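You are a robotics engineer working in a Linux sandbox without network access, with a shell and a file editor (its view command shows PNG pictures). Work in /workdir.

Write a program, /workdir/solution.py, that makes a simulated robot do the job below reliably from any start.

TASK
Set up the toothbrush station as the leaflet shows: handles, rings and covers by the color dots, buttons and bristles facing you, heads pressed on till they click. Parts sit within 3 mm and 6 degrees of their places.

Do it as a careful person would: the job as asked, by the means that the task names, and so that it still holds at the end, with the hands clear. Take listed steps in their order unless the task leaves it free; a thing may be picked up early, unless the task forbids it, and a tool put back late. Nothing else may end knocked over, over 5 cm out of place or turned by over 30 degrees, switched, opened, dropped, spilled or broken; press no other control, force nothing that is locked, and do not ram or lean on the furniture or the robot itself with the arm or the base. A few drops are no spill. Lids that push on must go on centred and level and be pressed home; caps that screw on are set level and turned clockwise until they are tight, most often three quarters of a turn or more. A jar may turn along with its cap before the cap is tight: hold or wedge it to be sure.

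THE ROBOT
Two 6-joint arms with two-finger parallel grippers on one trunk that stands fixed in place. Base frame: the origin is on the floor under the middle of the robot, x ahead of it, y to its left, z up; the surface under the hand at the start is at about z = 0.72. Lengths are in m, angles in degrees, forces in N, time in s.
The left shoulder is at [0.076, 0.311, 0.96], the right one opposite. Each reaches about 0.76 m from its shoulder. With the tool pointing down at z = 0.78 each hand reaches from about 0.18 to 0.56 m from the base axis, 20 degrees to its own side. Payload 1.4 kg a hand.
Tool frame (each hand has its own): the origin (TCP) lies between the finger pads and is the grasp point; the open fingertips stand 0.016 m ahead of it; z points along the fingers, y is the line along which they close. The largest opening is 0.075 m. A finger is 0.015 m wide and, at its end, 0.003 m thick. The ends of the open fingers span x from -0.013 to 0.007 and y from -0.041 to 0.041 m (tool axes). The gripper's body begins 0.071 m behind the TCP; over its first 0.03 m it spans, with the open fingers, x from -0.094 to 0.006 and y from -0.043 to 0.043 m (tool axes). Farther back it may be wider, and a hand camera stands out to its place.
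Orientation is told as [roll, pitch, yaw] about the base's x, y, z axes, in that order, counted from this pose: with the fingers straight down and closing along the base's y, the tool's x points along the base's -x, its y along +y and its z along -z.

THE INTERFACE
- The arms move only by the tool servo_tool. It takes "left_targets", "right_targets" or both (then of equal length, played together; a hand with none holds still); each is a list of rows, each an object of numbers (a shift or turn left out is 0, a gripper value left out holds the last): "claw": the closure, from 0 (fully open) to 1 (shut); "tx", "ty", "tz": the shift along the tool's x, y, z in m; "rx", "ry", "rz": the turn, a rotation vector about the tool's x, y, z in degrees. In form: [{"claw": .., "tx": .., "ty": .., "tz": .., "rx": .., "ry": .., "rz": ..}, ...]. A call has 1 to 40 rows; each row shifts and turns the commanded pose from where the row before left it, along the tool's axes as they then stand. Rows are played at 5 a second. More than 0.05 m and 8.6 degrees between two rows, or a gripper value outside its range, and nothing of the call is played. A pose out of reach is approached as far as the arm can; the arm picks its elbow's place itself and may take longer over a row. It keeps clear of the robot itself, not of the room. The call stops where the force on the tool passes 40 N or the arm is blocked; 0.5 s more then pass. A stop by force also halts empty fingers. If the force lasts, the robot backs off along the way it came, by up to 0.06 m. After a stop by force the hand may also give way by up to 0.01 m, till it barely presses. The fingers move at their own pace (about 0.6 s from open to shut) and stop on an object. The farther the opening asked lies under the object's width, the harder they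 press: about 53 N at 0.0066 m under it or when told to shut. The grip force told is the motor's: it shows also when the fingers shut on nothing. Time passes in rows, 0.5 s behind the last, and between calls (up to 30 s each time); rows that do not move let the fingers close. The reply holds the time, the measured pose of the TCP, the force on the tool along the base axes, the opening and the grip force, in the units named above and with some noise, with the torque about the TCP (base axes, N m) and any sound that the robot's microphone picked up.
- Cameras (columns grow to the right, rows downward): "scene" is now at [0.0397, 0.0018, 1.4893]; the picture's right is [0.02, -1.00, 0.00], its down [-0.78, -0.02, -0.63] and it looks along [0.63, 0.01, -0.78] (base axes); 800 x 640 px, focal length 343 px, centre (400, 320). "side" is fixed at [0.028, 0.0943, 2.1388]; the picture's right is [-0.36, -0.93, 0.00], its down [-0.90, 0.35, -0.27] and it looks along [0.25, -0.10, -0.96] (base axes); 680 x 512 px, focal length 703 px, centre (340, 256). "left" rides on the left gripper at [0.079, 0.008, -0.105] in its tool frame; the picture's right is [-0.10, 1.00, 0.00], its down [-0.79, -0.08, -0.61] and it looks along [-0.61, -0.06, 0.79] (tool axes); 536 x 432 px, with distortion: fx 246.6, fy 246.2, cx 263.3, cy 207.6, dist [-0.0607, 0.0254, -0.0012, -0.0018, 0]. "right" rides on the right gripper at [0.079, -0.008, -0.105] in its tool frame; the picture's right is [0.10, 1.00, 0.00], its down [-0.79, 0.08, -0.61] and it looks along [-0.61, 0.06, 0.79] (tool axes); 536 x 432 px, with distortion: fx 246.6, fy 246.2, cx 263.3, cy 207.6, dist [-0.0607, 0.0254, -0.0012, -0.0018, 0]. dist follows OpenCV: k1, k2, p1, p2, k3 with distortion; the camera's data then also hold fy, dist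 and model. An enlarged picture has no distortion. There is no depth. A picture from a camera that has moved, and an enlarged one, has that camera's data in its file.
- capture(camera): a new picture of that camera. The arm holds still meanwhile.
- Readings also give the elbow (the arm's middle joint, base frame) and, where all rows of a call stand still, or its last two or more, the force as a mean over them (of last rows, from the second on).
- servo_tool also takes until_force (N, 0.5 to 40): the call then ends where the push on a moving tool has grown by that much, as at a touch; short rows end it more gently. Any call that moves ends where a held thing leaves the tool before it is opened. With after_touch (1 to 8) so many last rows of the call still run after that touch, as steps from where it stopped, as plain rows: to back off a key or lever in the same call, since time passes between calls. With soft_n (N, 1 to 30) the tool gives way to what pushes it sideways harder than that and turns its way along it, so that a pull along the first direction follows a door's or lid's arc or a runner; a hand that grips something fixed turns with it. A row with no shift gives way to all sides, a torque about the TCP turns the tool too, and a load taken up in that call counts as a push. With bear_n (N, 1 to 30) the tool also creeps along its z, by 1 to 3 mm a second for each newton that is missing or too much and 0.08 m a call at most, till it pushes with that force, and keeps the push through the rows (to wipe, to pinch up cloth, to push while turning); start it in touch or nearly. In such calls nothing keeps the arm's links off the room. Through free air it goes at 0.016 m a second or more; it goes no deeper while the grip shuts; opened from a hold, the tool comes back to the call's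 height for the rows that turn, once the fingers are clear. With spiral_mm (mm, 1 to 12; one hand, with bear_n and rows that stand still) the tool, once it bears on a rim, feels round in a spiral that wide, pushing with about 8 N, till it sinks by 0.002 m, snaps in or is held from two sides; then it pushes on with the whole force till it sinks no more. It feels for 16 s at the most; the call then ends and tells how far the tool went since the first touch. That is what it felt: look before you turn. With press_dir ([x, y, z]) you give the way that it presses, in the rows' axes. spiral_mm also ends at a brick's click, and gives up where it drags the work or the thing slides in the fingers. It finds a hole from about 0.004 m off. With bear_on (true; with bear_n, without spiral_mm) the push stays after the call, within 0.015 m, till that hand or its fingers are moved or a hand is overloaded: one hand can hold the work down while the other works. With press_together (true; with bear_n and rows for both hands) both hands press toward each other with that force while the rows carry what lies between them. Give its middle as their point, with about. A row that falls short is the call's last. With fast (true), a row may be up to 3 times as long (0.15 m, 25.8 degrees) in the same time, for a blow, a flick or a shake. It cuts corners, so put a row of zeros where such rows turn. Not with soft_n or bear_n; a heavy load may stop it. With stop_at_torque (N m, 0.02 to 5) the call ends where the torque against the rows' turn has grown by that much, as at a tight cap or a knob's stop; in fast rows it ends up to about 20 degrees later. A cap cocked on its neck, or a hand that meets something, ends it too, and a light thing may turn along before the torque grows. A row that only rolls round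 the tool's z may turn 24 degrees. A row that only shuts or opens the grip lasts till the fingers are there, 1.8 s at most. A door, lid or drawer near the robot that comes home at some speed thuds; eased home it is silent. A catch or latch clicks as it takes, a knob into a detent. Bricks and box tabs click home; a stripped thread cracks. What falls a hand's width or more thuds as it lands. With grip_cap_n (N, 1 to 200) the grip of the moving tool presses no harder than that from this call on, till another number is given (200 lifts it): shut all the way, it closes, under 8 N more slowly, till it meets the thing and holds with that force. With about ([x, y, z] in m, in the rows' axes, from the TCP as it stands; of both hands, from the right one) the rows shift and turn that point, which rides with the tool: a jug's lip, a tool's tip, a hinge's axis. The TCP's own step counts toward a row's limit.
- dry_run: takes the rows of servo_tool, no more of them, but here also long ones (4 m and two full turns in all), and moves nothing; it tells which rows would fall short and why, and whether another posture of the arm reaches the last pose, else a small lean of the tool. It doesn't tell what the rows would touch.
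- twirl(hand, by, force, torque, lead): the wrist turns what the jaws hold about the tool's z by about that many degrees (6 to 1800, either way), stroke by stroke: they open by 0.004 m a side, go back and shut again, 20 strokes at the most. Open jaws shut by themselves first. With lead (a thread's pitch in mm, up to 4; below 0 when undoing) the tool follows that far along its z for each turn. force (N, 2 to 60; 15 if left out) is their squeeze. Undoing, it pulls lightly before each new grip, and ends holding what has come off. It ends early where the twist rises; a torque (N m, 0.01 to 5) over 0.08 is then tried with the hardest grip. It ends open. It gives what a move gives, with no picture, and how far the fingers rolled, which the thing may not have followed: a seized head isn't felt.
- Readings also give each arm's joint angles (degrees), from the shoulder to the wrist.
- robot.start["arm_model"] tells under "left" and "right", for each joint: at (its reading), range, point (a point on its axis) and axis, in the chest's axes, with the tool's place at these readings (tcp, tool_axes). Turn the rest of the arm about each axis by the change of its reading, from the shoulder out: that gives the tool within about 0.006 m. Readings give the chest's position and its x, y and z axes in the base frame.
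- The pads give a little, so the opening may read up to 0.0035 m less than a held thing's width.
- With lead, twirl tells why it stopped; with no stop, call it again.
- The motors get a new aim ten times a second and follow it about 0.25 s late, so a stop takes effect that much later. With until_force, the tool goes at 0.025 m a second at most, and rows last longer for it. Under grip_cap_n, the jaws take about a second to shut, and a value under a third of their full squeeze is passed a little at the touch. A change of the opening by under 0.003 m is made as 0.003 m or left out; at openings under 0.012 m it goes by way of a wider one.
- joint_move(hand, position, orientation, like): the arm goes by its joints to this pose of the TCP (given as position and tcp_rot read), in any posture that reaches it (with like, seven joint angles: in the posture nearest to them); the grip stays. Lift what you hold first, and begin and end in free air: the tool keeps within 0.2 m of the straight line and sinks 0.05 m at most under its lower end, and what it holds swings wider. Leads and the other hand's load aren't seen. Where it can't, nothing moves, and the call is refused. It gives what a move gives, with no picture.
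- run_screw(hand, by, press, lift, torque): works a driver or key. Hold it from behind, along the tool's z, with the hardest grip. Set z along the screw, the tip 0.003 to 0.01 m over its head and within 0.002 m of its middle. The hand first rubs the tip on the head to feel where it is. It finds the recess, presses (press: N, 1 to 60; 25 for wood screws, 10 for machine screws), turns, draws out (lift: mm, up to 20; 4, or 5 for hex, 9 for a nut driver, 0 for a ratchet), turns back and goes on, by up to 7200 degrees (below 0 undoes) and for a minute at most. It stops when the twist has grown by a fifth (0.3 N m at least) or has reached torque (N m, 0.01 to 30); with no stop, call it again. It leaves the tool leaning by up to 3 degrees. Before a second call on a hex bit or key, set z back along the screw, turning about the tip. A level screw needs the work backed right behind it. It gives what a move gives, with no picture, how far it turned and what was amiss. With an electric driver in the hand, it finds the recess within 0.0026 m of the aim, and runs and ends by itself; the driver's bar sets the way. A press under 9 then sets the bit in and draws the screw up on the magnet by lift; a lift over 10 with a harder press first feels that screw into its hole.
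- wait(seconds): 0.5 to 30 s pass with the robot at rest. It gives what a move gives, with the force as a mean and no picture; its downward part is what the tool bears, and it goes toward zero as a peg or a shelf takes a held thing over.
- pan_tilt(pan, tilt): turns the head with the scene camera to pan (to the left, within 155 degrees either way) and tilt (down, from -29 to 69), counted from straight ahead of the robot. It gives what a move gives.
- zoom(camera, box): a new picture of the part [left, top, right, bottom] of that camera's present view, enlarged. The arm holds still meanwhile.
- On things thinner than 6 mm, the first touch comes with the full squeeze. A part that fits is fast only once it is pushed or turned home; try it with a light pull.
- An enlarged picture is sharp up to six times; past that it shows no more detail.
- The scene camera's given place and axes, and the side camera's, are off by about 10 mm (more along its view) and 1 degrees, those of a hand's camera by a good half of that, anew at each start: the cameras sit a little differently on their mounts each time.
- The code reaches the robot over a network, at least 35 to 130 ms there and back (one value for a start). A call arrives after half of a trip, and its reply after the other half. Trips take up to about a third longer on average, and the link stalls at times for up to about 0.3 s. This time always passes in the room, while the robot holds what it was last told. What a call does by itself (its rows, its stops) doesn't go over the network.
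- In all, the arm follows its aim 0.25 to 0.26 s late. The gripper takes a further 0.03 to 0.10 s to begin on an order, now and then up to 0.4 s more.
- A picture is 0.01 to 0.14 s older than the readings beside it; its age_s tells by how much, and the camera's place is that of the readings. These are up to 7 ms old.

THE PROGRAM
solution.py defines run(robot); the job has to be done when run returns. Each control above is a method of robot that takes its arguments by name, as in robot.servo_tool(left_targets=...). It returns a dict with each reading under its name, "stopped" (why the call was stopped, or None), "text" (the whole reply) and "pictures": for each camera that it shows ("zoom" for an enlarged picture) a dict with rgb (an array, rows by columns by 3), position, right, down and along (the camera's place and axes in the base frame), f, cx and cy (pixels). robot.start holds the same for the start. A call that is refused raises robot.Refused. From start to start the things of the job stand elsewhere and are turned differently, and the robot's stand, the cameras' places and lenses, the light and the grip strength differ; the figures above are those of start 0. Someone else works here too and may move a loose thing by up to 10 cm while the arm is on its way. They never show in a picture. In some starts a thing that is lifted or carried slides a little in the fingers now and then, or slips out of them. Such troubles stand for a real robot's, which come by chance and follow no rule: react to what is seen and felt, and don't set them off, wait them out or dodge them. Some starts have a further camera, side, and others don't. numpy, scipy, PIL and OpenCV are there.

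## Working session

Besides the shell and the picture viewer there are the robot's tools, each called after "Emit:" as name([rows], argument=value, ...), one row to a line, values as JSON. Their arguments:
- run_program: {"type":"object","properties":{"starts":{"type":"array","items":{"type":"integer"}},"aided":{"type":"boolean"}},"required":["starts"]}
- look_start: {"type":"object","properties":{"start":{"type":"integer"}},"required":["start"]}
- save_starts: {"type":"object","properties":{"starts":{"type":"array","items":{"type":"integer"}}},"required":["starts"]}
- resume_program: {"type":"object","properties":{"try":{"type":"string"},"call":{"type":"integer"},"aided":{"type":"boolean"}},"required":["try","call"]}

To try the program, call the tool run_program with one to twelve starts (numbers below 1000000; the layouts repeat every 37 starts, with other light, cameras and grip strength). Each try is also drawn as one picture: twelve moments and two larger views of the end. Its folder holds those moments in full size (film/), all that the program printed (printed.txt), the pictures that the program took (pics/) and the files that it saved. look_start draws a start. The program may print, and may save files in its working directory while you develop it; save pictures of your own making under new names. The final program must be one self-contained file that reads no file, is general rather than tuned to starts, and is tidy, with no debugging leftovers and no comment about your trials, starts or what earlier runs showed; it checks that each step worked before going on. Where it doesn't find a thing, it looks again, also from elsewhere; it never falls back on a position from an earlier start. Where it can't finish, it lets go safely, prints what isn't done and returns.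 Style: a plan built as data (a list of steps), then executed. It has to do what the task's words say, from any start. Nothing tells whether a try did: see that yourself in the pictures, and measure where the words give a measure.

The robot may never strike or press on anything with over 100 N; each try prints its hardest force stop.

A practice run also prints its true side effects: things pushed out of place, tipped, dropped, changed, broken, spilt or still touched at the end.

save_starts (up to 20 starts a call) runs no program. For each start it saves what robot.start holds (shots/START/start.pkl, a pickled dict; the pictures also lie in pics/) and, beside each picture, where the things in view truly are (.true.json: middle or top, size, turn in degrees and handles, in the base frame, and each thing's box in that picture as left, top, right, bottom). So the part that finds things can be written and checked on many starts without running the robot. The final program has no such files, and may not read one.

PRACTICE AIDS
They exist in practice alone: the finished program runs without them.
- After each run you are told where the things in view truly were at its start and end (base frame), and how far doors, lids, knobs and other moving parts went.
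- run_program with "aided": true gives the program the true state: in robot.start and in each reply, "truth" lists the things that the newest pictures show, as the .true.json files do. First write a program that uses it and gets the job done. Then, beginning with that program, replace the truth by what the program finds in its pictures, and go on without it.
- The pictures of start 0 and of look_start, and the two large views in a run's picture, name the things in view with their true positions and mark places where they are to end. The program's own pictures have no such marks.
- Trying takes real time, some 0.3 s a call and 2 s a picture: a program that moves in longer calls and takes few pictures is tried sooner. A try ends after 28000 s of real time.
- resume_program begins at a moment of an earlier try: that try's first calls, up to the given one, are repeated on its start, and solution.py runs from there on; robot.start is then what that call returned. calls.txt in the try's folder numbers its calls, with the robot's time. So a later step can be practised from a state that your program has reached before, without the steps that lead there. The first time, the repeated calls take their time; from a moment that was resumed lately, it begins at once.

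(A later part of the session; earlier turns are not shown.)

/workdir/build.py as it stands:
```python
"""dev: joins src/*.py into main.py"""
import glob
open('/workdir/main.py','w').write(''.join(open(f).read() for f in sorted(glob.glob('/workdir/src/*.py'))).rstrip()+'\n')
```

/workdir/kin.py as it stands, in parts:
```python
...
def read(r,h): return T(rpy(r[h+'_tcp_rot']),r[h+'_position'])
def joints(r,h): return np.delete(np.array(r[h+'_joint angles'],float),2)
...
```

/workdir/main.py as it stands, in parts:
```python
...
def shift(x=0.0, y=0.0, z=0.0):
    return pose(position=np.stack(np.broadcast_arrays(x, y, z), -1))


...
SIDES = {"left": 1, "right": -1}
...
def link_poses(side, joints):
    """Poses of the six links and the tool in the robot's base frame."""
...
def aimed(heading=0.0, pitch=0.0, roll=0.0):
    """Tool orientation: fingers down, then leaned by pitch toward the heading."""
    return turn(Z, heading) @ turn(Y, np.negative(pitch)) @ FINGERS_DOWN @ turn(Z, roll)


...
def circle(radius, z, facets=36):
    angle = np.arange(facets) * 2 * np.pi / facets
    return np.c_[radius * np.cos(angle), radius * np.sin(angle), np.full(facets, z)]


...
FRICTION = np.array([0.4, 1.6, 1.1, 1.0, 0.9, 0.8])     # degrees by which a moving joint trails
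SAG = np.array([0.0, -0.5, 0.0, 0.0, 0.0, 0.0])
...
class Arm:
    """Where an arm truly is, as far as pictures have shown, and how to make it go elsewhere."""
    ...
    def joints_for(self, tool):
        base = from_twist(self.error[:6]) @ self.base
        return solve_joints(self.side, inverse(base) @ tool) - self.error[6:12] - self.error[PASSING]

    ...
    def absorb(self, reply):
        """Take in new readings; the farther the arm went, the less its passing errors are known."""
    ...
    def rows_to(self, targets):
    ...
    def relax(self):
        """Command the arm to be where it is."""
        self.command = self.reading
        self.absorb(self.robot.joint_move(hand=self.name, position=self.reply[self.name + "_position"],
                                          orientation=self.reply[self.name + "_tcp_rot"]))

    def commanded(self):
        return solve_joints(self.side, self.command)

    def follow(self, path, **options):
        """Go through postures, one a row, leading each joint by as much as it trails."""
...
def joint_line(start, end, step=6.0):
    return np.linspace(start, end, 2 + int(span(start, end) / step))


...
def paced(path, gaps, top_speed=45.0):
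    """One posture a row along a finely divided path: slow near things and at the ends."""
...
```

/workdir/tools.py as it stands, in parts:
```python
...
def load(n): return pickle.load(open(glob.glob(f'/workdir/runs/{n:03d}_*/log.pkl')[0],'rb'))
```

```bash
cd /workdir && cat src/50_arm.py src/55_routes.py; cat solution.py rec.py dv.py tools.py
```

```text
# ---------------------------------------------------------------- one arm

ROW_SHIFT, ROW_TURN, ROWS_PER_CALL = 48.0, 8.2, 40
LEVERS = np.radians([430, 450, 380, 260, 200, 110])     # mm at the hand for a degree of each joint
FRICTION = np.array([0.4, 1.6, 1.1, 1.0, 0.9, 0.8])     # degrees by which a moving joint trails
SAG = np.array([0.0, -0.5, 0.0, 0.0, 0.0, 0.0])

# What the readings leave out: the base's shift and turn, lasting and passing joint offsets.
ERROR_SIZES = np.array([12, 12, 12, 0.4, 0.4, 1.2] + [0.6, 0.6, 0.6, 3, 3, 3] + [0.15, 0.2, 0.2, 0.5, 0.4, 0.4])
PASSING = slice(12, 18)


def camera_pose(picture):
    axes = np.c_[picture["right"], picture["down"], picture["along"]]
    left, _, right = np.linalg.svd(axes)
    return pose(left @ right, 1000 * np.asarray(picture["position"]))


def tool_reading(reply, name):
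    roll, pitch, yaw = reply[name + "_tcp_rot"]
    place = shift(*1000 * np.asarray(reply[name + "_position"]))
    return place @ turn(Z, yaw) @ turn(Y, pitch) @ turn(X, roll) @ FINGERS_DOWN


def span(a, b):
    """Roughly how far the hand travels between two postures."""
    return norm((a - b) * LEVERS)


class Arm:
    """Where an arm truly is, as far as pictures have shown, and how to make it go elsewhere."""

    def __init__(self, robot, name):
        self.robot, self.name, self.side = robot, name, SIDES[name]
        self.base = np.eye(4)
        self.error, self.covariance = np.zeros(len(ERROR_SIZES)), np.diag(ERROR_SIZES ** 2)
        self.lag = np.array([SAG - FRICTION, SAG + FRICTION])
        self.links = [Frame(pieces=pieces) for pieces in link_pieces()]
        self.tool = self.links[-1]
        self.fingers = [Frame(parent=self.tool, pieces=finger_pieces(side)) for side in (1, -1)]
        self.link_bunches = {link: in_bunches(balls) for link, balls in link_balls(self.side).items()}
        self.finger_bunches = [in_bunches(finger_balls(side)) for side in (1, -1)]
        self.load = None
        self.command = tool_reading(robot.start, name)
        self.joints = solve_joints(self.side, self.command)
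        self.absorb(robot.start)
        self.lens = robot.capture(camera=name)["pictures"][name]
        self.camera = Frame(inverse(self.reading) @ camera_pose(self.lens), self.tool)

    def links_at(self, joints, error=None):
        error = self.error if error is None else error
        base = from_twist(error[:6]) @ self.base
        return [base @ link for link in link_poses(self.side, joints + error[6:12] + error[PASSING])]

    def tool_at(self, joints, error=None):
        return self.links_at(joints, error)[-1]

    def joints_for(self, tool):
        base = from_twist(self.error[:6]) @ self.base
        return solve_joints(self.side, inverse(base) @ tool) - self.error[6:12] - self.error[PASSING]

    def error_slope(self):
        back = inverse(self.tool_at(self.joints))
        return np.array([to_twist(back @ self.tool_at(self.joints, self.error + step)) * 100
                         for step in np.eye(len(self.error)) / 100]).T

    def refresh(self):
        for frame, link in zip(self.links, self.links_at(self.joints)):
            frame.local = link
        for finger, side in zip(self.fingers, (1, -1)):
            finger.local = shift(y=side * self.opening / 2)
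        slope = self.error_slope()
        self.tool.covariance = slope @ self.covariance @ slope.T

    def absorb(self, reply):
        """Take in new readings; the farther the arm went, the less its passing errors are known."""
        self.reply = reply
        self.reading = tool_reading(reply, self.name)
        self.opening = 1000 * reply[self.name + "_grip_width"]
        before, self.joints = self.joints, solve_joints(self.side, self.reading)
        kept = np.ones(len(self.error))
        kept[PASSING] = np.exp(-0.01 - span(before, self.joints) / 500)
        self.error = self.error * kept
        self.covariance = self.covariance * np.outer(kept, kept) + np.diag((1 - kept ** 2) * ERROR_SIZES ** 2)
        self.refresh()

    def learn(self):
        """Take what a fit has found out about the tool's pose into the arm's errors."""
        slope = self.error_slope()
        before = slope @ self.covariance @ slope.T
        gain = self.covariance @ slope.T @ np.linalg.inv(before)
        for _ in range(3):
            self.error = self.error + gain @ to_twist(inverse(self.tool_at(self.joints)) @ self.tool.local)
        self.covariance = self.covariance - gain @ (before - self.tool.covariance) @ gain.T
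        self.refresh()

    def rows_to(self, targets):
        rows, last = [], self.command
        for target in targets:
            step = to_twist(inverse(last) @ target)
            count = int(max(norm(step[:3]) / ROW_SHIFT, norm(step[3:]) / ROW_TURN)) + 1
            stops = [between(last, target, share) for share in np.linspace(0, 1, count + 1)]
            for start, end in zip(stops, stops[1:]):
                values = to_twist(inverse(start) @ end) / (1000, 1000, 1000, 1, 1, 1)
                rows.append((dict(zip(("tx", "ty", "tz", "rx", "ry", "rz"), values.tolist())), end))
            last = target
        return rows

    def play(self, commands, opening=None, **options):
        """Send a list of joint commands, one for each row."""
        rows = self.rows_to(link_poses(self.side, commands)[-1])
        if opening is not None:
            rows[0][0]["claw"] = float(np.clip(1 - opening / WIDEST, 0, 1))
        calls = -(-len(rows) // ROWS_PER_CALL)
        for indices in np.array_split(np.arange(len(rows)), calls):
            reply = self.robot.servo_tool(**{self.name + "_targets": [rows[i][0] for i in indices]}, **options)
            self.command = rows[indices[-1]][1]
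            self.absorb(reply)
            reasons = [reply["stopped"]] + [reply[key] for key in reply if "out of reach" in key]
            if any(reasons):
                self.relax()
                raise Trouble(f"the {self.name} arm stopped: {next(filter(None, reasons))}")

    def relax(self):
        """Command the arm to be where it is."""
        self.command = self.reading
        self.absorb(self.robot.joint_move(hand=self.name, position=self.reply[self.name + "_position"],
                                          orientation=self.reply[self.name + "_tcp_rot"]))

    def commanded(self):
        return solve_joints(self.side, self.command)

    def follow(self, path, **options):
        """Go through postures, one a row, leading each joint by as much as it trails."""
        steps = np.diff(np.vstack([self.joints, path]), axis=0)
        forward = (1 + np.tanh(steps / 0.04)) / 2
        self.play(path + self.lag[0] * (1 - forward) + self.lag[1] * forward, **options)
        lag, sure = self.commanded() - self.joints, abs(steps[-3:].sum(0)) > 0.8
        for way, moved in enumerate((steps[-1] < -0.1, steps[-1] > 0.1)):
            self.lag[way] += 0.3 * (sure & moved) * np.clip(lag - self.lag[way], -0.4, 0.4)

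    def gaps(self, joints, solids, opening=None, load=None):
        """How near the arm, and what it carries (bunches in the tool's frame), come to the solids."""
        links = self.links_at(np.nan_to_num(joints))
        half = np.asarray(self.opening if opening is None else opening) / 2
        placed = [(links[link], bunches) for link, bunches in self.link_bunches.items()]
        placed += [(links[-1] @ shift(y=side * half), bunches) for side, bunches in zip((1, -1), self.finger_bunches)]
        if load is not None:
            placed.append((links[-1], load))
        return clearance(placed, solids)

    def solids(self):
        """The arm as an obstacle for the other one."""
        boxes = [(link, *np.c_[piece.points.min(0), piece.points.max(0)])
                 for link in self.links for piece in link.pieces]
        boxes += [(self.tool, (-70, 8), (-60, 60), (-62, 16)), (self.tool, (66, 110), (-28, 28), (-142, -98))]
        return [box(xs, ys, zs, slack=-8).moved(link.world()) for link, xs, ys, zs in boxes]


# ---------------------------------------------------------------- routes

def joint_line(start, end, step=6.0):
    return np.linspace(start, end, 2 + int(span(start, end) / step))


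def tool_line(arm, start, end, step=3.0):
    """Postures that carry the tool straight from one pose to another."""
    twist = to_twist(inverse(start) @ end)
    count = 2 + int((norm(twist[:3]) + 2 * norm(twist[3:])) / step)
    return arm.joints_for(np.array([start @ from_twist(twist * share) for share in np.linspace(0, 1, count)]))


def paced(path, gaps, top_speed=45.0):
    """One posture a row along a finely divided path: slow near things and at the ends."""
    steps = span(path[1:], path[:-1]) + 1e-9
    gone = np.r_[0, np.cumsum(steps)]
    speed = np.clip(4 + 1.2 * gaps, 5, top_speed)
    speed[[0, -1]] = np.minimum(speed[[0, -1]], (8, 4))
    speed = np.sqrt((speed[:, None] ** 2 + 16 * abs(gone[:, None] - gone)).min(0))
    rows = np.r_[0, np.cumsum(steps * 2 / (speed[1:] + speed[:-1]))]
    at = np.linspace(0, rows[-1], int(rows[-1]) + 2)[1:]
    return np.array([np.interp(at, rows, column) for column in path.T]).T


def find_route(arm, goal, gaps, wanted, random):
    """A finely divided path to a posture that keeps the wanted gap, or None.

    gaps rates postures.  Near its ends the path may be as tight as they are.
    """
    ends = np.array([arm.joints, goal])
    end_gaps, end_tools = gaps(ends), arm.tool_at(ends)

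    def is_clear(postures):
        away = span(postures[:, None], ends)
        needed = np.minimum(wanted, (end_gaps - 1.5 + 0.15 * np.maximum(away - 10, 0)).min(1))
        return gaps(postures) >= needed

    lifts = shift(z=np.array([30, 70, 120, 190]))[:, None]
    backs = shift(z=np.array([-40, -100]))[:, None]
    aside = np.concatenate([lifts @ end_tools, end_tools @ backs, lifts[1] @ end_tools @ backs]).reshape(-1, 4, 4)
    middles = ends[0] + random.uniform(-0.1, 1.1, (160, 6)) * (ends[1] - ends[0])
    middles += random.normal(0, (12, 14, 14, 18, 18, 18), middles.shape) * random.uniform(0, 1.6, (160, 1))
    raised = shift(z=random.uniform(0, 200, 160)) @ arm.tool_at(middles)
    nodes = arm.joints_for(np.concatenate([aside, raised]))
    nodes = nodes[joint_margin(nodes) > 3]
    nodes = np.vstack([ends, nodes[is_clear(nodes)]])
    costs = span(nodes[:, None], nodes) + 40
    lines = {}
    for _ in range(250):
        distances, previous = dijkstra(costs, indices=1, return_predecessors=True)
        if not np.isfinite(distances[0]):
            return None
        hops, node = [], 0
        while node != 1:
            hops.append((node, previous[node]))
            node = previous[node]
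        for a, b in hops:
            if (a, b) not in lines:
                line = joint_line(nodes[a], nodes[b])
                if not is_clear(line).all():
                    costs[a, b] = costs[b, a] = np.inf
                    break
                lines[a, b] = line
        else:
            return np.vstack([lines[hop] for hop in hops])
    return None


import sys; sys.path.insert(0,'/workdir')
from main import *
from rec import Recorder
def run(robot):
    R=Recorder(robot)
    try: work(R)
    finally: R.save()
def zoom_at(R,name,lens,cam,pts,pad):
    l=apply(inverse(cam),pts); u=lens['f']*l[:,:2]/l[:,2:]+(lens['cx'],lens['cy']); H,W=lens['rgb'].shape[:2]
    c=(u.min(0)+u.max(0))/2; k=min(1,max((np.ptp(u,axis=0)+2*pad)/(W,H))); h=np.array([W,H])*k/2; c=np.clip(c,h,(W,H)-h)
    return R.zoom(camera=name,box=[float(x) for x in np.r_[c-h,c+h]])
def work(R):
    ref={'green':341,'pink':276,'blue':-274.5,'yellow':-340.5}
    T=[t for t in R.start['truth'] if 'handle' in t['name']][0]
    O=np.array([round(T['centre'][0]*20)*50+4.5,round((T['centre'][1]*1e3-ref[T['name'].split()[0]]+19.5)/50)*50-19.5,766]); print('O',O)
    R.log.append(dict(name='meta',O=O,start={k:v for k,v in R.start.items()},tag='meta'))
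    rng=np.random.default_rng(int(R.start['left_position'][0]*1e4))
    arms={n:Arm(R,n) for n in SIDES}; B=shift(*-O)
    for a in arms.values(): a.base=B; a.refresh(); a.relax()
    fixed=[box((-160,600),(-620,620),(-100,70)),box((215,600),(-300,300),(-46,100)),box((280,600),(-300,300),(-46,235)),
           box((-300,155),(-415,415),(850,900)).moved(B),box((-300,130),(-150,150),(850,1600)).moved(B)]
    fixed+=[rod(65,880,1030).moved(B@shift(60,300*s)) for s in (1,-1)]
    def go(a,q):
        S=fixed+arms['left' if a.name=='right' else 'right'].solids(); g=lambda j:a.gaps(j,S)
        p=find_route(a,q,g,30,rng)
        if p is None: print('no route'); return False
        path=paced(p,g(p)); R.tag=dict(kind='move',hand=a.name,goal=q,path=path,lag=a.lag.copy())
        try: a.follow(path)
        except Trouble as e: print(e); return False
        return True
    park={n:a.joints_for(B@shift(256,470*a.side,1010)@aimed(10*a.side)) for n,a in arms.items()}
    for n,a in arms.items(): go(a,park[n])
    R.tag='head'; R.pan_tilt(pan=0,tilt=62); R.wait(seconds=.5); R.tag='scene'; L=R.capture(camera='scene')['pictures']['scene']; cam=B@camera_pose(L)
    for ys in((20,480),(-480,-20),(-200,200)): R.tag='tile'; zoom_at(R,'scene',L,cam,corners((-130,330),ys,(-46,20)),5)
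    R.tag='leaf'; zoom_at(R,'scene',L,cam,corners((215,400),(-290,290),(-46,225)),5)
    R.tag='st'; zoom_at(R,'scene',L,cam,corners((-70,70),(-135,135),(0,)),5)
    for n,a in arms.items():
        S=fixed+arms['left' if n=='right' else 'right'].solids()
        go(a,a.joints_for(shift(-60,90*a.side,190)@aimed(-25*a.side,10)))
        for w in (75,40,10,75):
            R.tag='claw'; a.play([a.commanded()]*4,opening=w); R.tag=dict(kind='finger',hand=n,reply=a.reply)
            zoom_at(R,n,a.lens,a.camera.world(),apply(a.tool.world(),corners((-30,10),(-50,50),(-30,20))),25)
        done=0
        while done<30:
            N=3000
            tool=shift(rng.uniform(-110,260,N),a.side*rng.uniform(-150,440,N),rng.uniform(110,260,N))@aimed(rng.uniform(-110,60,N)*a.side,rng.uniform(-25,90,N),rng.normal(0,45,N))
            q=a.joints_for(tool); l=inverse(tool@a.camera.local)[:,:3,3]
            ok=(joint_margin(q)>7)&(angle_between(l,Z)<36)&(norm(l)<480)
            idx=np.flatnonzero(ok); idx=idx[a.gaps(q[idx],S)>36]
            if not len(idx): continue
            seen=np.array([e['tag']['goal'] for e in R.log if isinstance(e['tag'],dict) and e['tag'].get('kind')=='move' and e['tag']['hand']==n])
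            i=idx[np.argmax(norm(q[idx][:,None]-seen).min(1))] if done%2 else idx[0]
            done+=1
            if not go(a,q[i]): continue
            R.tag='still'; a.play([a.commanded()]*2)
            R.tag=dict(kind='look',hand=n,reply=a.reply,cmd=a.commanded())
            zoom_at(R,n,a.lens,a.camera.world(),corners((-70,70),(-135,135),(0,)),35)
        go(a,park[n]); print(n,'lag',a.lag.round(2))
    a=arms['right']
    for k in range(50):
        M=shift(rng.uniform(170,330),rng.uniform(-480,0),1000)@aimed(rng.uniform(-20,70),rng.uniform(0,85),rng.normal(0,30))
        P=[shift(z=-8*i)@M for i in range(30)]; qq=solve_joints(-1,np.array(P))
        if joint_margin(qq).min()<3 : continue
        rows=[];last=a.command
        for p in P:
            rows.append(dict(zip(("tx","ty","tz","rx","ry","rz"),(to_twist(inverse(last)@p)/(1000,1000,1000,1,1,1)).tolist()))); last=p
        R.tag=dict(kind='probe',q=qq)
        try: R.dry_run(right_targets=rows)
        except R.Refused as e: print(e)
"""dev: records calls"""
import pickle,numpy as np
class Recorder:
    def __init__(s,robot,keep_pictures=True):
        s.robot=robot; s.start=robot.start; s.Refused=robot.Refused; s.log=[]; s.keep=keep_pictures; s.tag=None; s.n=0
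    def __getattr__(s,name):
        if name.startswith('__'): raise AttributeError(name)
        f=getattr(s.robot,name)
        def call(**kw):
            s.n+=1
            r=f(**kw); q=dict(r)
            if not s.keep and 'pictures' in q: q['pictures']={c:{k:v for k,v in p.items() if k!='rgb'} for c,p in q['pictures'].items()}
            s.log.append(dict(n=s.n,name=name,args=kw,reply=q,tag=s.tag)); return r
        return call
    def save(s,path='log.pkl'): pickle.dump(s.log,open(path,'wb'))
"""dev helpers on top of main.py"""
import sys; sys.path.insert(0,'/workdir')
import main as m
from main import *
from tools import sheet, load
import pickle,time
np.set_printoptions(suppress=True,linewidth=200,precision=2)
def overlay(view,targets,bodies,k=2,crop=True,pad=25):
    im=cv2.resize(np.clip(view.image,0,255).astype(np.uint8),None,fx=k,fy=k,interpolation=cv2.INTER_CUBIC); P=[]
    for b in targets:
        o=Outline(view,b,bodies)
        if len(o.points)<4: continue
        o.search(1.); sl=np.maximum(1.,.35*o.scale); off,r,_=o.choose(np.zeros(len(o.points)),sl[:,None]); P.append(o.pixels)
        for u,a,rr,s in zip((o.pixels+.5)*k-.5,off,r,sl):
            cv2.circle(im,tuple(np.round(u*16).astype(int)),18,(0,255,0) if abs(a)<s and rr>.15 else (255,0,255),-1,cv2.LINE_AA,4)
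    if crop and P:
        P=np.vstack(P); a=np.maximum(P.min(0)-pad,0).astype(int)*k; b=(P.max(0)+pad).astype(int)*k; im=im[a[1]:b[1],a[0]:b[0]]
    return im
def fitsheet(ims,path='/workdir/tmp/a.png',cols=4,size=470):
    o=[]
    for i in ims:
        s=size/max(i.shape[:2]); o.append(cv2.resize(i,None,fx=s,fy=s,interpolation=cv2.INTER_AREA if s<1 else cv2.INTER_CUBIC))
    sheet(o,path,cols)
def old_view(l,M):
    """view from old logs; M in metres, base frame of start 0"""
    p=l['pic']; M=M.copy(); M[:3,3]=(M[:3,3]-[.4045,-.0195,.766])*1e3
    return View(p['rgb'].astype(np.float32),p['f'],(p['cx']-.5,p['cy']-.5),Frame(M))
import numpy as np, cv2, pickle, glob
def sheet(ims,path,cols=3,w=None):
    if w: ims=[cv2.resize(i,(w,int(round(i.shape[0]*w/i.shape[1]))),interpolation=cv2.INTER_AREA if w<i.shape[1] else cv2.INTER_CUBIC) for i in ims]
    H=max(i.shape[0] for i in ims); W=max(i.shape[1] for i in ims); n=(len(ims)+cols-1)//cols
    o=np.zeros((H*n,W*min(cols,len(ims)),3),np.uint8)
    for k,i in enumerate(ims): o[k//cols*H:k//cols*H+i.shape[0],k%cols*W:k%cols*W+i.shape[1]]=i
    cv2.imwrite(path,o[...,::-1])
def load(n): return pickle.load(open(glob.glob(f'/workdir/runs/{n:03d}_*/log.pkl')[0],'rb'))
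```

View /workdir/start0/pics/000_scene.png

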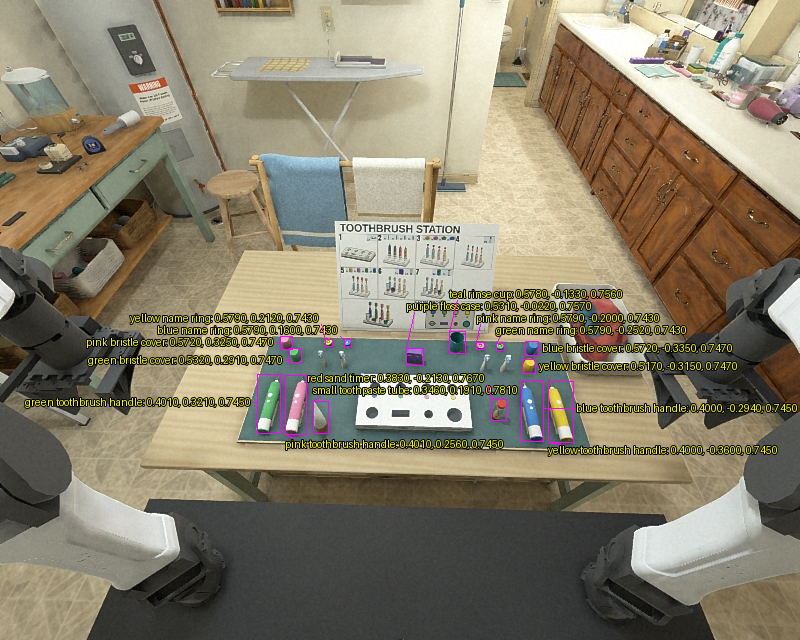

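```bash
cd /workdir && cat tmp/d9.py tmp/c9.py tmp/layouts.py; python tmp/layouts.py; ls runs; ls runs/009_start0 runs/009_start0/pics | head -30
```

```text
import sys; sys.path.insert(0,'/workdir')
from dv import *
STARTS=[0,1,2,4,5,7,8,11]
def L9(s): return pickle.load(open(f'/workdir/runs/009_start{s}/log.pkl','rb'))
def kind(e): t=e['tag']; return t['kind'] if isinstance(t,dict) else t
def pic(e): return list(e['reply']['pictures'].values())[0]
def mkview(p,frame): return View(p['rgb'].astype(np.float32),p['f'],(p['cx']-.5,p['cy']-.5),frame)
from d9 import *
import json,glob
class Stub:
    def __init__(s,L): s.start=L[0]['start']; s.L=L
    def capture(s,camera): return {'pictures':{camera:s.start['pictures'][camera]}}
MAKE=dict(handle=handle_pieces,ring=ring_pieces,cover=cover_pieces,tube=tube_pieces,case=floss_pieces,timer=timer_pieces,cup=cup_pieces)
HH=dict(handle=73.4+2,ring=3,cover=15,tube=49,case=25,timer=35,cup=24)
def truth_parts(s,O):
    T={}
    for f in glob.glob(f'/workdir/shots/{s}/pics/*.true.json'):
        for t in json.load(open(f))['things']: T[t['name']]=t
    out=[]
    for n,t in T.items():
        k=n.split()[-1]; c=np.array(t['centre'])*1e3-O
        if k not in MAKE: continue
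        if k=='handle': M=shift(-79,c[1],-21)@turn(Y,90)
        elif t['tilt']>5: continue
        else: M=shift(*c)@turn(Z,t['yaw']+(90 if k in('tube','case') else 0))@shift(z=-HH[k])
        f=Frame(M,pieces=MAKE[k](n.split()[0])); f.name=n; f.kind=k; out.append(f)
    for y in(233,181,-181,-233):
        f=Frame(shift(107,y,-34),pieces=head_pieces(0)); f.name='head'; f.kind='head'; out.append(f)
    return out
def scene_views(s,L):
    O=L[0]['O']; B=shift(*-O); st=Frame(pieces=station_pieces()); mat=Frame(pieces=[block('mat',(-101,197),(-398,398),(-30.1,-30))])
    E=[e for e in L if kind(e) in('scene','tile','leaf','st')]; cam=Frame(B@camera_pose(pic(E[0]))); cam.doubt(10,1)
    V=[mkview(pic(e),cam) for e in E]
    fit(V[:1],[st,mat],[cam],[st,mat],40); cam.doubt(2,.2); r=fit(V[1:],[st,mat],[cam],[st,mat],3)
    return V,st,mat,r
if __name__=='__main__':
  out={}
  for s in STARTS:
    L=L9(s); O=L[0]['O']; B=shift(*-O); V,st,mat,r=scene_views(s,L); print(s,'scene',[round(x[0],2) for x in r.values()],to_twist(inverse(B@camera_pose(pic([e for e in L if kind(e)=='scene'][0])))@V[0].frame.local))
    parts=truth_parts(s,O); rec=[]
    for n in SIDES:
        a=Arm(Stub(L),n); a.base=B; sup=[]; inn=[]
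        a.covariance[12:,12:]*=1
        for i,e in enumerate(L):
            if kind(e) in('look','finger') and e['tag']['hand']==n:
                a.absorb(e['tag']['reply']); a.tool.doubt(2.5,.5)
                v=mkview(pic(e),a.camera); bodies=[st,mat]+parts+a.fingers+[a.tool]; p0=a.tool.local.copy(); c0=a.tool.covariance.copy(); best=None
                for reach in ((45,30,60,20) if not sup else (10,25,45)):
                    a.tool.local=p0.copy(); a.tool.covariance=c0.copy()
                    fit([v],[st],[a.tool],bodies,reach); a.tool.doubt(2,.4); r=fit([v],[st,mat],[a.tool],bodies,3)
                    if best is None or r[st][0]>best[0]: best=(r[st][0],r[st][1],a.tool.local.copy(),a.tool.covariance.copy())
                    if best[0]>.85: break
                a.tool.local,a.tool.covariance=best[2:]; sup.append(best[0]); inn.append(norm((inverse(p0)@a.tool.local)[:3,3]))
                rec.append(dict(i=i,hand=n,kind=kind(e),q=a.joints.copy(),cmd=e['tag'].get('cmd'),cam=a.camera.world().copy(),mount=a.camera.local.copy(),cov=best[3],sup=best[0],len=best[1],reply=e['tag']['reply']))
                if best[0]>.7: a.tool.doubt(1,.2); a.learn()
        print('  ',n,'support',np.sort(sup)[:5].round(2),'innov',np.round(inn[:1]+[np.median(inn[6:]),max(inn[6:])],1))
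    out[s]=dict(rec=rec,O=O,scene=V[0].frame.local)
  pickle.dump(out,open('/workdir/tmp/c9.pkl','wb'))
import json, glob, pickle, numpy as np, sys, os
for k in sorted(int(x) for x in os.listdir('shots')):
    T={}
    for f in glob.glob(f'shots/{k}/pics/*.true.json'):
        for t in json.load(open(f))['things']: T[t['name']]=t
    s=pickle.load(open(f'shots/{k}/start.pkl','rb'))
    hs=[T.get(c+' toothbrush handle') for c in ('green','pink','blue','yellow')]
    ref=np.array([0.321,0.256,-0.294,-0.36])+0.0195
    P=np.array([h['centre'][:2] for h in hs if h]); r=np.array([x for x,h in zip(ref,hs) if h])
    A=np.linalg.lstsq(np.c_[np.ones(len(r)),r],P,rcond=None)[0]
    o=A[0]; ey=A[1]/np.linalg.norm(A[1]); ex=np.array([ey[1],-ey[0]]); yaw=np.degrees(np.arctan2(ex[1],ex[0]))
    print('== start',k,'origin',o.round(3),'yaw %.1f'%yaw,'cams',list(s['pictures']),'head',s['text'].split('\n')[-1],'L',s['left_position'],s['left_tcp_rot'],'R',s['right_position'],s['right_tcp_rot'], 'scene',s['pictures']['scene']['position'],s['pictures']['scene']['f'],s['pictures']['scene']['rgb'].shape)
    out=[]
    for n in sorted(T,key=lambda n:n.split()[-1]):
        t=T[n]; d=np.array(t['centre'][:2])-o
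        if 'handle' in n and k>1 or 'ring' in n and k>1: continue
        out.append('%s %s(%.3f %.3f %.3f y%.0f t%d)'%(n.split()[0],n.split()[-1],d@ex,d@ey,t['centre'][2],(t['yaw']-yaw+180)%360-180,t['tilt']))
    print('   ','; '.join(out))
== start 0 origin [ 0.4  -0.02] yaw -0.1 cams ['scene', 'right', 'left', 'side'] head head pan, tilt: [1.2, 50.9] L [0.2557, 0.4699, 1.0136] [0.8, 0.3, 0.6] R [0.2666, -0.4538, 0.9862] [-0.6, 0.9, -0.6] scene [0.0397 0.0018 1.4893] 343.0 (640, 800, 3)
    purple case(0.131 -0.002 0.757 y-96 t0); blue cover(0.172 -0.315 0.747 y139 t0); green cover(0.131 0.311 0.747 y0 t0); pink cover(0.171 0.345 0.747 y-90 t0); yellow cover(0.117 -0.295 0.747 y-90 t0); teal cup(0.178 -0.113 0.756 y-176 t0); blue handle(-0.000 -0.275 0.745 y-90 t90); green handle(-0.000 0.341 0.745 y-90 t90); pink handle(0.000 0.276 0.745 y-90 t90); yellow handle(0.000 -0.341 0.745 y-90 t90); blue ring(0.178 0.180 0.743 y-90 t0); green ring(0.179 -0.232 0.743 y-90 t0); pink ring(0.179 -0.180 0.743 y-90 t0); yellow ring(0.178 0.232 0.743 y-90 t0); red timer(-0.017 -0.194 0.767 y-122 t0); small tube(-0.055 0.210 0.781 y-169 t0)
== start 1 origin [ 0.3  -0.02] yaw -0.1 cams ['scene', 'right', 'left', 'side'] head head pan, tilt: [1.0, 63.8] L [0.2894, 0.167, 1.0225] [-0.7, 0.0, -0.4] R [0.2636, -0.0725, 1.0139] [-0.1, -0.9, 1.1] scene [2.2800e-02 1.2000e-03 1.4717e+00] 374.3 (640, 800, 3)
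    purple case(0.194 -0.148 0.757 y-176 t0); blue cover(0.166 -0.351 0.747 y-143 t0); green cover(0.116 0.295 0.747 y-90 t0); pink cover(0.133 0.397 0.747 y92 t0); yellow cover(0.117 -0.295 0.747 y-90 t0); teal cup(0.270 -0.262 0.744 y90 t0); blue handle(-0.000 -0.274 0.745 y-90 t90); green handle(-0.000 0.341 0.745 y-90 t90); pink handle(0.000 0.276 0.745 y-90 t90); yellow handle(0.000 -0.341 0.745 y-90 t90); blue ring(0.178 0.180 0.743 y-90 t0); green ring(0.179 -0.232 0.743 y-90 t0); pink ring(0.179 -0.180 0.743 y-90 t0); yellow ring(0.178 0.232 0.743 y-90 t0); red timer(-0.063 -0.173 0.767 y60 t0); small tube(0.061 0.180 0.781 y-156 t0)
== start 2 origin [ 0.35 -0.02] yaw -0.1 cams ['scene', 'right', 'left', 'side'] head head pan, tilt: [-4.9, 59.1] L [0.3439, 0.1921, 0.9562] [-0.9, 0.0, -0.4] R [0.2673, -0.4556, 0.9534] [0.0, 1.0, -0.7] scene [ 0.0291 -0.0065  1.4776] 403.3 (640, 800, 3)
    purple case(0.166 0.023 0.757 y-102 t0); blue cover(0.152 -0.368 0.747 y-169 t0); green cover(0.116 0.295 0.747 y-90 t0); pink cover(0.186 0.319 0.747 y68 t0); yellow cover(0.117 -0.295 0.747 y-90 t0); teal cup(-0.041 -0.182 0.756 y95 t0); red timer(0.027 -0.184 0.767 y97 t0); small tube(-0.072 0.217 0.781 y-147 t0)
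== start 3 origin [ 0.35 -0.02] yaw -0.1 cams ['scene', 'right', 'left', 'side'] head head pan, tilt: [7.5, 53.4] L [0.2577, 0.4669, 1.0104] [0.5, 0.4, 0.6] R [0.2663, -0.4584, 0.9527] [-0.2, 1.0, -0.8] scene [0.036  0.0108 1.4855] 349.2 (640, 800, 3)
    purple case(0.143 0.019 0.757 y-152 t0); blue cover(0.195 -0.353 0.747 y47 t0); green cover(0.116 0.295 0.747 y-90 t0); pink cover(0.196 0.311 0.747 y144 t0); yellow cover(0.131 -0.319 0.747 y-168 t0); teal cup(0.012 -0.175 0.756 y156 t0); red timer(-0.045 -0.219 0.767 y-94 t0); small tube(-0.058 0.201 0.781 y-54 t0)
== start 4 origin [ 0.4  -0.02] yaw -0.0 cams ['scene', 'right', 'left', 'side'] head head pan, tilt: [7.0, 64.6] L [0.2553, 0.4714, 0.999] [-0.3, 0.3, 0.7] R [0.2714, -0.453, 0.9531] [-0.1, 0.8, -0.7] scene [0.0212 0.0082 1.4708] 346.9 (640, 800, 3)
    purple case(0.053 -0.170 0.757 y123 t0); blue cover(0.149 -0.349 0.747 y38 t0); green cover(0.120 0.313 0.747 y7 t0); pink cover(0.162 0.420 0.732 y-180 t90); yellow cover(0.117 -0.295 0.747 y-90 t0); teal cup(0.122 0.003 0.756 y59 t0); red timer(-0.047 -0.219 0.767 y148 t0); small tube(0.039 0.195 0.781 y165 t0)
== start 5 origin [0.35 0.03] yaw -0.1 cams ['scene', 'right', 'left', 'side'] head head pan, tilt: [4.7, 60.4] L [0.3228, 0.228, 0.9862] [-0.4, -0.2, -0.4] R [0.3189, -0.088, 0.9561] [0.9, 0.3, 0.7] scene [0.0274 0.0061 1.4759] 314.5 (640, 800, 3)
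    purple case(0.097 0.079 0.757 y97 t0); blue cover(0.203 -0.384 0.747 y162 t0); green cover(0.116 0.295 0.747 y-90 t0); pink cover(0.191 0.426 0.732 y1 t90); yellow cover(0.148 -0.298 0.747 y159 t0); teal cup(0.175 0.037 0.756 y-176 t0); red timer(0.232 -0.096 0.757 y109 t45); small tube(0.000 0.224 0.781 y38 t0)
== start 6 origin [0.4  0.03] yaw -0.1 cams ['scene', 'right', 'left', 'side'] head head pan, tilt: [2.6, 65.4] L [0.2943, 0.557, 0.9556] [1.0, -0.2, 0.9] R [0.2797, -0.4356, 0.9514] [0.0, 1.4, -0.7] scene [0.0204 0.0031 1.4699] 387.8 (640, 800, 3)
    purple case(0.176 -0.007 0.757 y-33 t0); blue cover(0.197 -0.319 0.747 y-35 t0); green cover(0.116 0.295 0.747 y-90 t0); pink cover(0.157 0.315 0.747 y-73 t0); yellow cover(0.112 -0.278 0.747 y8 t0); teal cup(0.195 -0.079 0.756 y-54 t0); red timer(0.054 -0.206 0.767 y-14 t0); small tube(0.055 0.207 0.781 y168 t0)
== start 7 origin [ 0.35 -0.07] yaw -0.1 cams ['scene', 'right', 'left', 'side'] head head pan, tilt: [-9.4, 62.4] L [0.3073, 0.1298, 0.9553] [-0.4, -0.2, -0.8] R [0.3108, -0.1133, 0.9554] [0.8, 0.4, 0.9] scene [ 0.0238 -0.0116  1.4735] 327.7 (640, 800, 3)
    purple case(0.106 0.025 0.757 y-123 t0); blue cover(0.223 -0.380 0.732 y85 t90); green cover(0.116 0.295 0.747 y-90 t0); pink cover(0.167 0.420 0.735 y-148 t0); yellow cover(0.117 -0.295 0.747 y-90 t0); teal cup(0.150 -0.072 0.756 y-96 t0); red timer(-0.063 -0.165 0.767 y40 t0); small tube(-0.016 0.224 0.781 y-105 t0)
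== start 8 origin [ 0.4  -0.02] yaw -0.1 cams ['scene', 'right', 'left', 'side'] head head pan, tilt: [-0.1, 67.9] L [0.3156, 0.5331, 0.9557] [0.8, -0.7, 0.8] R [0.2699, -0.4547, 0.9958] [-0.6, 0.2, -0.7] scene [ 1.6800e-02 -2.0000e-04  1.4671e+00] 366.4 (640, 800, 3)
    purple case(0.116 0.045 0.757 y5 t0); blue cover(0.194 -0.387 0.747 y114 t0); green cover(0.116 0.295 0.747 y-90 t0); pink cover(0.193 0.369 0.747 y-4 t0); yellow cover(0.125 -0.309 0.747 y-167 t0); teal cup(0.167 -0.037 0.756 y79 t0); red timer(0.275 -0.255 0.755 y-120 t0); small tube(-0.079 0.197 0.781 y-52 t0)
== start 9 origin [0.4  0.03] yaw -0.1 cams ['scene', 'right', 'left', 'side'] head head pan, tilt: [1.7, 52.0] L [0.2382, 0.4898, 0.9831] [0.5, 0.4, 0.7] R [0.3217, -0.0847, 0.9557] [-0.2, -0.3, 1.0] scene [0.0384 0.0025 1.4876] 386.6 (640, 800, 3)
    purple case(0.128 0.091 0.757 y0 t0); blue cover(0.180 -0.365 0.747 y-147 t0); green cover(0.116 0.295 0.747 y-90 t0); pink cover(0.140 0.349 0.747 y-90 t0); yellow cover(0.161 -0.282 0.747 y162 t0); teal cup(0.119 0.022 0.756 y70 t0); red timer(0.184 -0.100 0.767 y149 t0); small tube(-0.076 0.190 0.781 y130 t0)
== start 10 origin [ 0.3  -0.07] yaw -0.1 cams ['scene', 'right', 'left', 'side'] head head pan, tilt: [-9.5, 63.6] L [0.3102, 0.1208, 0.9952] [-0.2, 0.1, -0.9] R [0.3001, -0.1403, 0.9799] [0.6, 0.4, 0.7] scene [ 0.0222 -0.0115  1.472 ] 323.4 (640, 800, 3)
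    purple case(0.170 0.075 0.757 y22 t0); blue cover(0.141 -0.375 0.747 y171 t0); green cover(0.116 0.295 0.747 y-90 t0); pink cover(0.156 0.337 0.747 y-63 t0); yellow cover(0.113 -0.275 0.747 y101 t0); teal cup(0.163 0.000 0.756 y-135 t0); red timer(0.048 -0.178 0.767 y103 t0); small tube(0.169 0.274 0.781 y-10 t0)
== start 11 origin [ 0.35 -0.07] yaw -0.1 cams ['scene', 'right', 'left', 'side'] head head pan, tilt: [-3.4, 61.1] L [0.2719, 0.4515, 1.0162] [0.6, 0.4, 0.6] R [0.2507, -0.4734, 0.9997] [-0.9, 0.1, -0.8] scene [ 0.0265 -0.0043  1.475 ] 360.1 (640, 800, 3)
    purple case(0.127 0.103 0.757 y-153 t0); blue cover(0.134 -0.339 0.747 y12 t0); green cover(0.115 0.322 0.747 y140 t0); pink cover(0.177 0.432 0.733 y2 t90); yellow cover(0.117 -0.295 0.747 y-90 t0); teal cup(0.186 0.083 0.756 y97 t0); red timer(0.173 -0.012 0.767 y-116 t0); small tube(-0.068 0.201 0.781 y-114 t0)
001_start0
003_start0
004_start0
005_start0
006_start0
006_start3
006_start8
007_start0
008_start0
009_start0
009_start1
009_start11
009_start2
009_start4
009_start5
009_start7
009_start8
runs/009_start0:
calls.txt
film
film.png
log.pkl
pics
printed.txt
solution.py

runs/009_start0/pics:
000_left.json
000_left.png
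000_right.json
000_right.png
000_scene.json
000_scene.png
000_side.json
000_side.png
001_left.json
001_left.png
002_right.json
002_right.png
010_scene.json
010_scene.png
011_zoom.json
011_zoom.png
012_zoom.json
012_zoom.png
013_zoom.json
013_zoom.png
```

```bash
cd /workdir && python - <<'E'
import re
p='src/50_arm.py'; s=open(p).read()
s=s.replace("FRICTION = np.array([0.4, 1.6, 1.1, 1.0, 0.9, 0.8]) ","FRICTION = np.array([0.48, 1.15, 1.05, 1.08, 1.12, 1.05]) ").replace("SAG = np.array([0.0, -0.5, 0.0, 0.0, 0.0, 0.0])","SAG = np.array([0.0, 0.0, -0.15, 0.0, 0.0, 0.0])")
open(p,'w').write(s)
E
python build.py; cp solution.py tmp/sol009.py
cat > solution.py <<'E'
import sys; sys.path.insert(0,'/workdir')
from main import *
import pickle
def run(robot):
    rng=np.random.default_rng(int(robot.start['left_position'][0]*1e4))
    arms={n:Arm(robot,n) for n in SIDES}; log=[]
    for a in arms.values(): a.relax()
    def both(cmds):
        rows={n:a.rows_to(link_poses(a.side,np.array(cmds[n]))[-1]) for n,a in arms.items()}
        k=max(len(r) for r in rows.values())
        r=robot.servo_tool(**{n+'_targets':[x[0] for x in rows[n]]+[{}]*(k-len(rows[n])) for n in arms})
        for n,a in arms.items(): a.command=rows[n][-1][1]; a.absorb(r)
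        if r['stopped']: print(r['stopped'])
        return {n:len(rows[n]) for n in arms}
    for posture in ((400,150,-30,30),(420,160,-10,65),(520,260,0,25)):
        home={}
        for n,a in arms.items():
            x,y,h,b=posture
            home[n]=a.joints_for(shift(x,y*a.side,1010)@aimed(h*a.side,b)); p=joint_line(a.joints,home[n]); print(n,home[n].round())
            a.follow(paced(p,np.full(len(p),20)))
        for i in range(90):
            hold=(1,2,4)[i%3]; cm={}; rec={}
            for n,a in arms.items():
                amp=rng.uniform(.8,2.1+.4*(hold==1),6)*FRICTION*(rng.random(6)<.55)*np.where(rng.normal(0,1,6)>a.joints-home[n],1,-1)
                c=a.joints+SAG; back=c+.6*np.sign(amp)*np.maximum(abs(amp)-FRICTION,0)
                cm[n]=[c+amp]*hold+[back,back]; rec[n]=dict(hand=n,posture=posture,hold=hold,amp=amp,q0=a.joints.copy(),c0=a.commanded(),back=back)
            k=both(cm)
            for n,a in arms.items(): log.append(dict(rec[n],q1=a.joints.copy(),rows=k[n],force=a.reply[n+'_contact_force']))
    pickle.dump(log,open('log.pkl','wb'))
E
```

```text
(no output)
```

Emit:
run_program(starts=[0,3], aided=true)

```text
start 0: the program ran to its end; ended at 417 s after 280 calls; force stops 0; side effects: none; picture: runs/010_start0/film.png
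truly, at the start (base frame, m): blue toothbrush handle middle [0.4, -0.294, 0.745], turned -90.0 degrees; blue name ring middle [0.579, 0.16, 0.743], turned -90.0 degrees; blue bristle cover middle [0.572, -0.335, 0.747], turned 139.0 degrees; green toothbrush handle middle [0.401, 0.321, 0.745], turned -90.0 degrees; green name ring middle [0.579, -0.252, 0.743], turned -90.0 degrees; green bristle cover middle [0.532, 0.291, 0.747], turned 0.0 degrees; pink toothbrush handle middle [0.401, 0.256, 0.745], turned -90.0 degrees; pink name ring middle [0.579, -0.2, 0.743], turned -90.0 degrees; pink bristle cover middle [0.572, 0.325, 0.747], turned -90.0 degrees; yellow toothbrush handle middle [0.4, -0.36, 0.745], turned -90.0 degrees; yellow name ring middle [0.579, 0.212, 0.743], turned -90.0 degrees; yellow bristle cover middle [0.517, -0.315, 0.747], turned -90.0 degrees; small toothpaste tube middle [0.346, 0.191, 0.781], turned -169.0 degrees; purple floss case middle [0.531, -0.022, 0.757], turned -96.0 degrees; red sand timer middle [0.383, -0.213, 0.767], turned -122.0 degrees; teal rinse cup middle [0.578, -0.133, 0.756], turned -176.0 degrees
truly, at the end (base frame, m): blue toothbrush handle middle [0.4, -0.294, 0.745], turned -90.0 degrees; blue name ring middle [0.579, 0.16, 0.743], turned -90.0 degrees; blue bristle cover middle [0.572, -0.335, 0.747], turned 139.0 degrees; green toothbrush handle middle [0.401, 0.321, 0.745], turned -90.0 degrees; green name ring middle [0.579, -0.252, 0.743], turned -90.0 degrees; green bristle cover middle [0.532, 0.291, 0.747], turned 0.0 degrees; pink toothbrush handle middle [0.401, 0.256, 0.745], turned -90.0 degrees; pink name ring middle [0.579, -0.2, 0.743], turned -90.0 degrees; pink bristle cover middle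 [0.572, 0.325, 0.747], turned -90.0 degrees; yellow toothbrush handle middle [0.4, -0.36, 0.745], turned -90.0 degrees; yellow name ring middle [0.579, 0.212, 0.743], turned -90.0 degrees; yellow bristle cover middle [0.517, -0.315, 0.747], turned -90.0 degrees; small toothpaste tube middle [0.346, 0.191, 0.781], turned -169.0 degrees; purple floss case middle [0.531, -0.022, 0.757], turned -96.0 degrees; red sand timer middle [0.383, -0.213, 0.767], turned -122.0 degrees; teal rinse cup middle [0.578, -0.133, 0.756], turned -176.0 degrees
left [23.  4. 96. 50. 86. -6.]
right [23.  4. 96. 50. 86. -6.]
left [ 27. -16. 134.  -2. 105.   7.]
right [ 27. -16. 134.  -2. 105.   7.]
left [ 5. 31. 59. 65. 92.  5.]
right [ 5. 31. 59. 65. 92.  5.]

start 3: the program ran to its end; ended at 423 s after 280 calls; force stops 0; side effects: none; picture: runs/010_start3/film.png
truly, at the start (base frame, m): blue toothbrush handle middle [0.35, -0.294, 0.745], turned -90.0 degrees; blue name ring middle [0.529, 0.16, 0.743], turned -90.0 degrees; blue bristle cover middle [0.545, -0.373, 0.747], turned 47.0 degrees; green toothbrush handle middle [0.351, 0.321, 0.745], turned -90.0 degrees; green name ring middle [0.529, -0.252, 0.743], turned -90.0 degrees; green bristle cover middle [0.467, 0.275, 0.747], turned -90.0 degrees; pink toothbrush handle middle [0.351, 0.256, 0.745], turned -90.0 degrees; pink name ring middle [0.529, -0.2, 0.743], turned -90.0 degrees; pink bristle cover middle [0.547, 0.291, 0.747], turned 144.0 degrees; yellow toothbrush handle middle [0.35, -0.361, 0.745], turned -90.0 degrees; yellow name ring middle [0.529, 0.212, 0.743], turned -90.0 degrees; yellow bristle cover middle [0.481, -0.339, 0.747], turned -168.0 degrees; small toothpaste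 tube middle [0.293, 0.181, 0.781], turned -54.0 degrees; purple floss case middle [0.494, -0.001, 0.757], turned -152.0 degrees; red sand timer middle [0.305, -0.239, 0.767], turned -94.0 degrees; teal rinse cup middle [0.362, -0.195, 0.756], turned 156.0 degrees
truly, at the end (base frame, m): blue toothbrush handle middle [0.35, -0.294, 0.745], turned -90.0 degrees; blue name ring middle [0.529, 0.16, 0.743], turned -90.0 degrees; blue bristle cover middle [0.545, -0.373, 0.747], turned 47.0 degrees; green toothbrush handle middle [0.351, 0.321, 0.745], turned -90.0 degrees; green name ring middle [0.529, -0.252, 0.743], turned -90.0 degrees; green bristle cover middle [0.467, 0.275, 0.747], turned -90.0 degrees; pink toothbrush handle middle [0.351, 0.256, 0.745], turned -90.0 degrees; pink name ring middle [0.529, -0.2, 0.743], turned -90.0 degrees; pink bristle cover middle [0.547, 0.291, 0.747], turned 144.0 degrees; yellow toothbrush handle middle [0.35, -0.361, 0.745], turned -90.0 degrees; yellow name ring middle [0.529, 0.212, 0.743], turned -90.0 degrees; yellow bristle cover middle [0.481, -0.339, 0.747], turned -168.0 degrees; small toothpaste tube middle [0.293, 0.181, 0.781], turned -54.0 degrees; purple floss case middle [0.494, -0.001, 0.757], turned -152.0 degrees; red sand timer middle [0.305, -0.239, 0.767], turned -94.0 degrees; teal rinse cup middle [0.362, -0.195, 0.756], turned 156.0 degrees
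left [23.  4. 96. 50. 86. -6.]
right [23.  4. 96. 50. 86. -6.]
left [ 27. -16. 134.  -2. 105.   7.]
right [ 27. -16. 134.  -2. 105.   7.]
left [ 5. 31. 59. 65. 92.  5.]
right [ 5. 31. 59. 65. 92.  5.]
```

```bash
cd /workdir && cat > tmp/n10.py <<'E'
import sys; sys.path.insert(0,'/workdir')
from dv import *
L=sum([pickle.load(open(f'/workdir/runs/010_start{s}/log.pkl','rb')) for s in (0,3)],[])
W=300;H=260
im=np.full((H*3,W*6,3),255,np.uint8)
for r,hold in enumerate((1,2,4)):
  for j in range(6):
    x0,y0=j*W,r*H
    px=lambda a,d:(int(x0+W/2+a*50/FRICTION[j]),int(y0+H/2-d*55/FRICTION[j]))
    for g in(-2,-1,0,1,2): cv2.line(im,px(g*FRICTION[j],-2.2*FRICTION[j]),px(g*FRICTION[j],2.2*FRICTION[j]),(220,220,220)); cv2.line(im,px(-2.7*FRICTION[j],g*FRICTION[j]),px(2.7*FRICTION[j],g*FRICTION[j]),(220,220,220))
    for i,e in enumerate(L):
        if e['hold']==hold and e['rows']==hold+2:
            col=[(255,0,0),(0,160,0),(0,0,255),(200,0,200)][2*(i>=len(L)//2)+(e['hand']=='left')]
            cv2.circle(im,px(e['amp'][j],(e['q1']-e['q0'])[j]),2,col,-1)
    cv2.putText(im,f'J{j+1} hold{hold}',(x0+5,y0+15),0,.5,(0,0,0))
cv2.imwrite('/workdir/tmp/a.png',im[...,::-1])
print(len(L),np.mean([e['rows']==e['hold']+2 for e in L]))
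E
python tmp/n10.py
```

```text
1080 1.0
```

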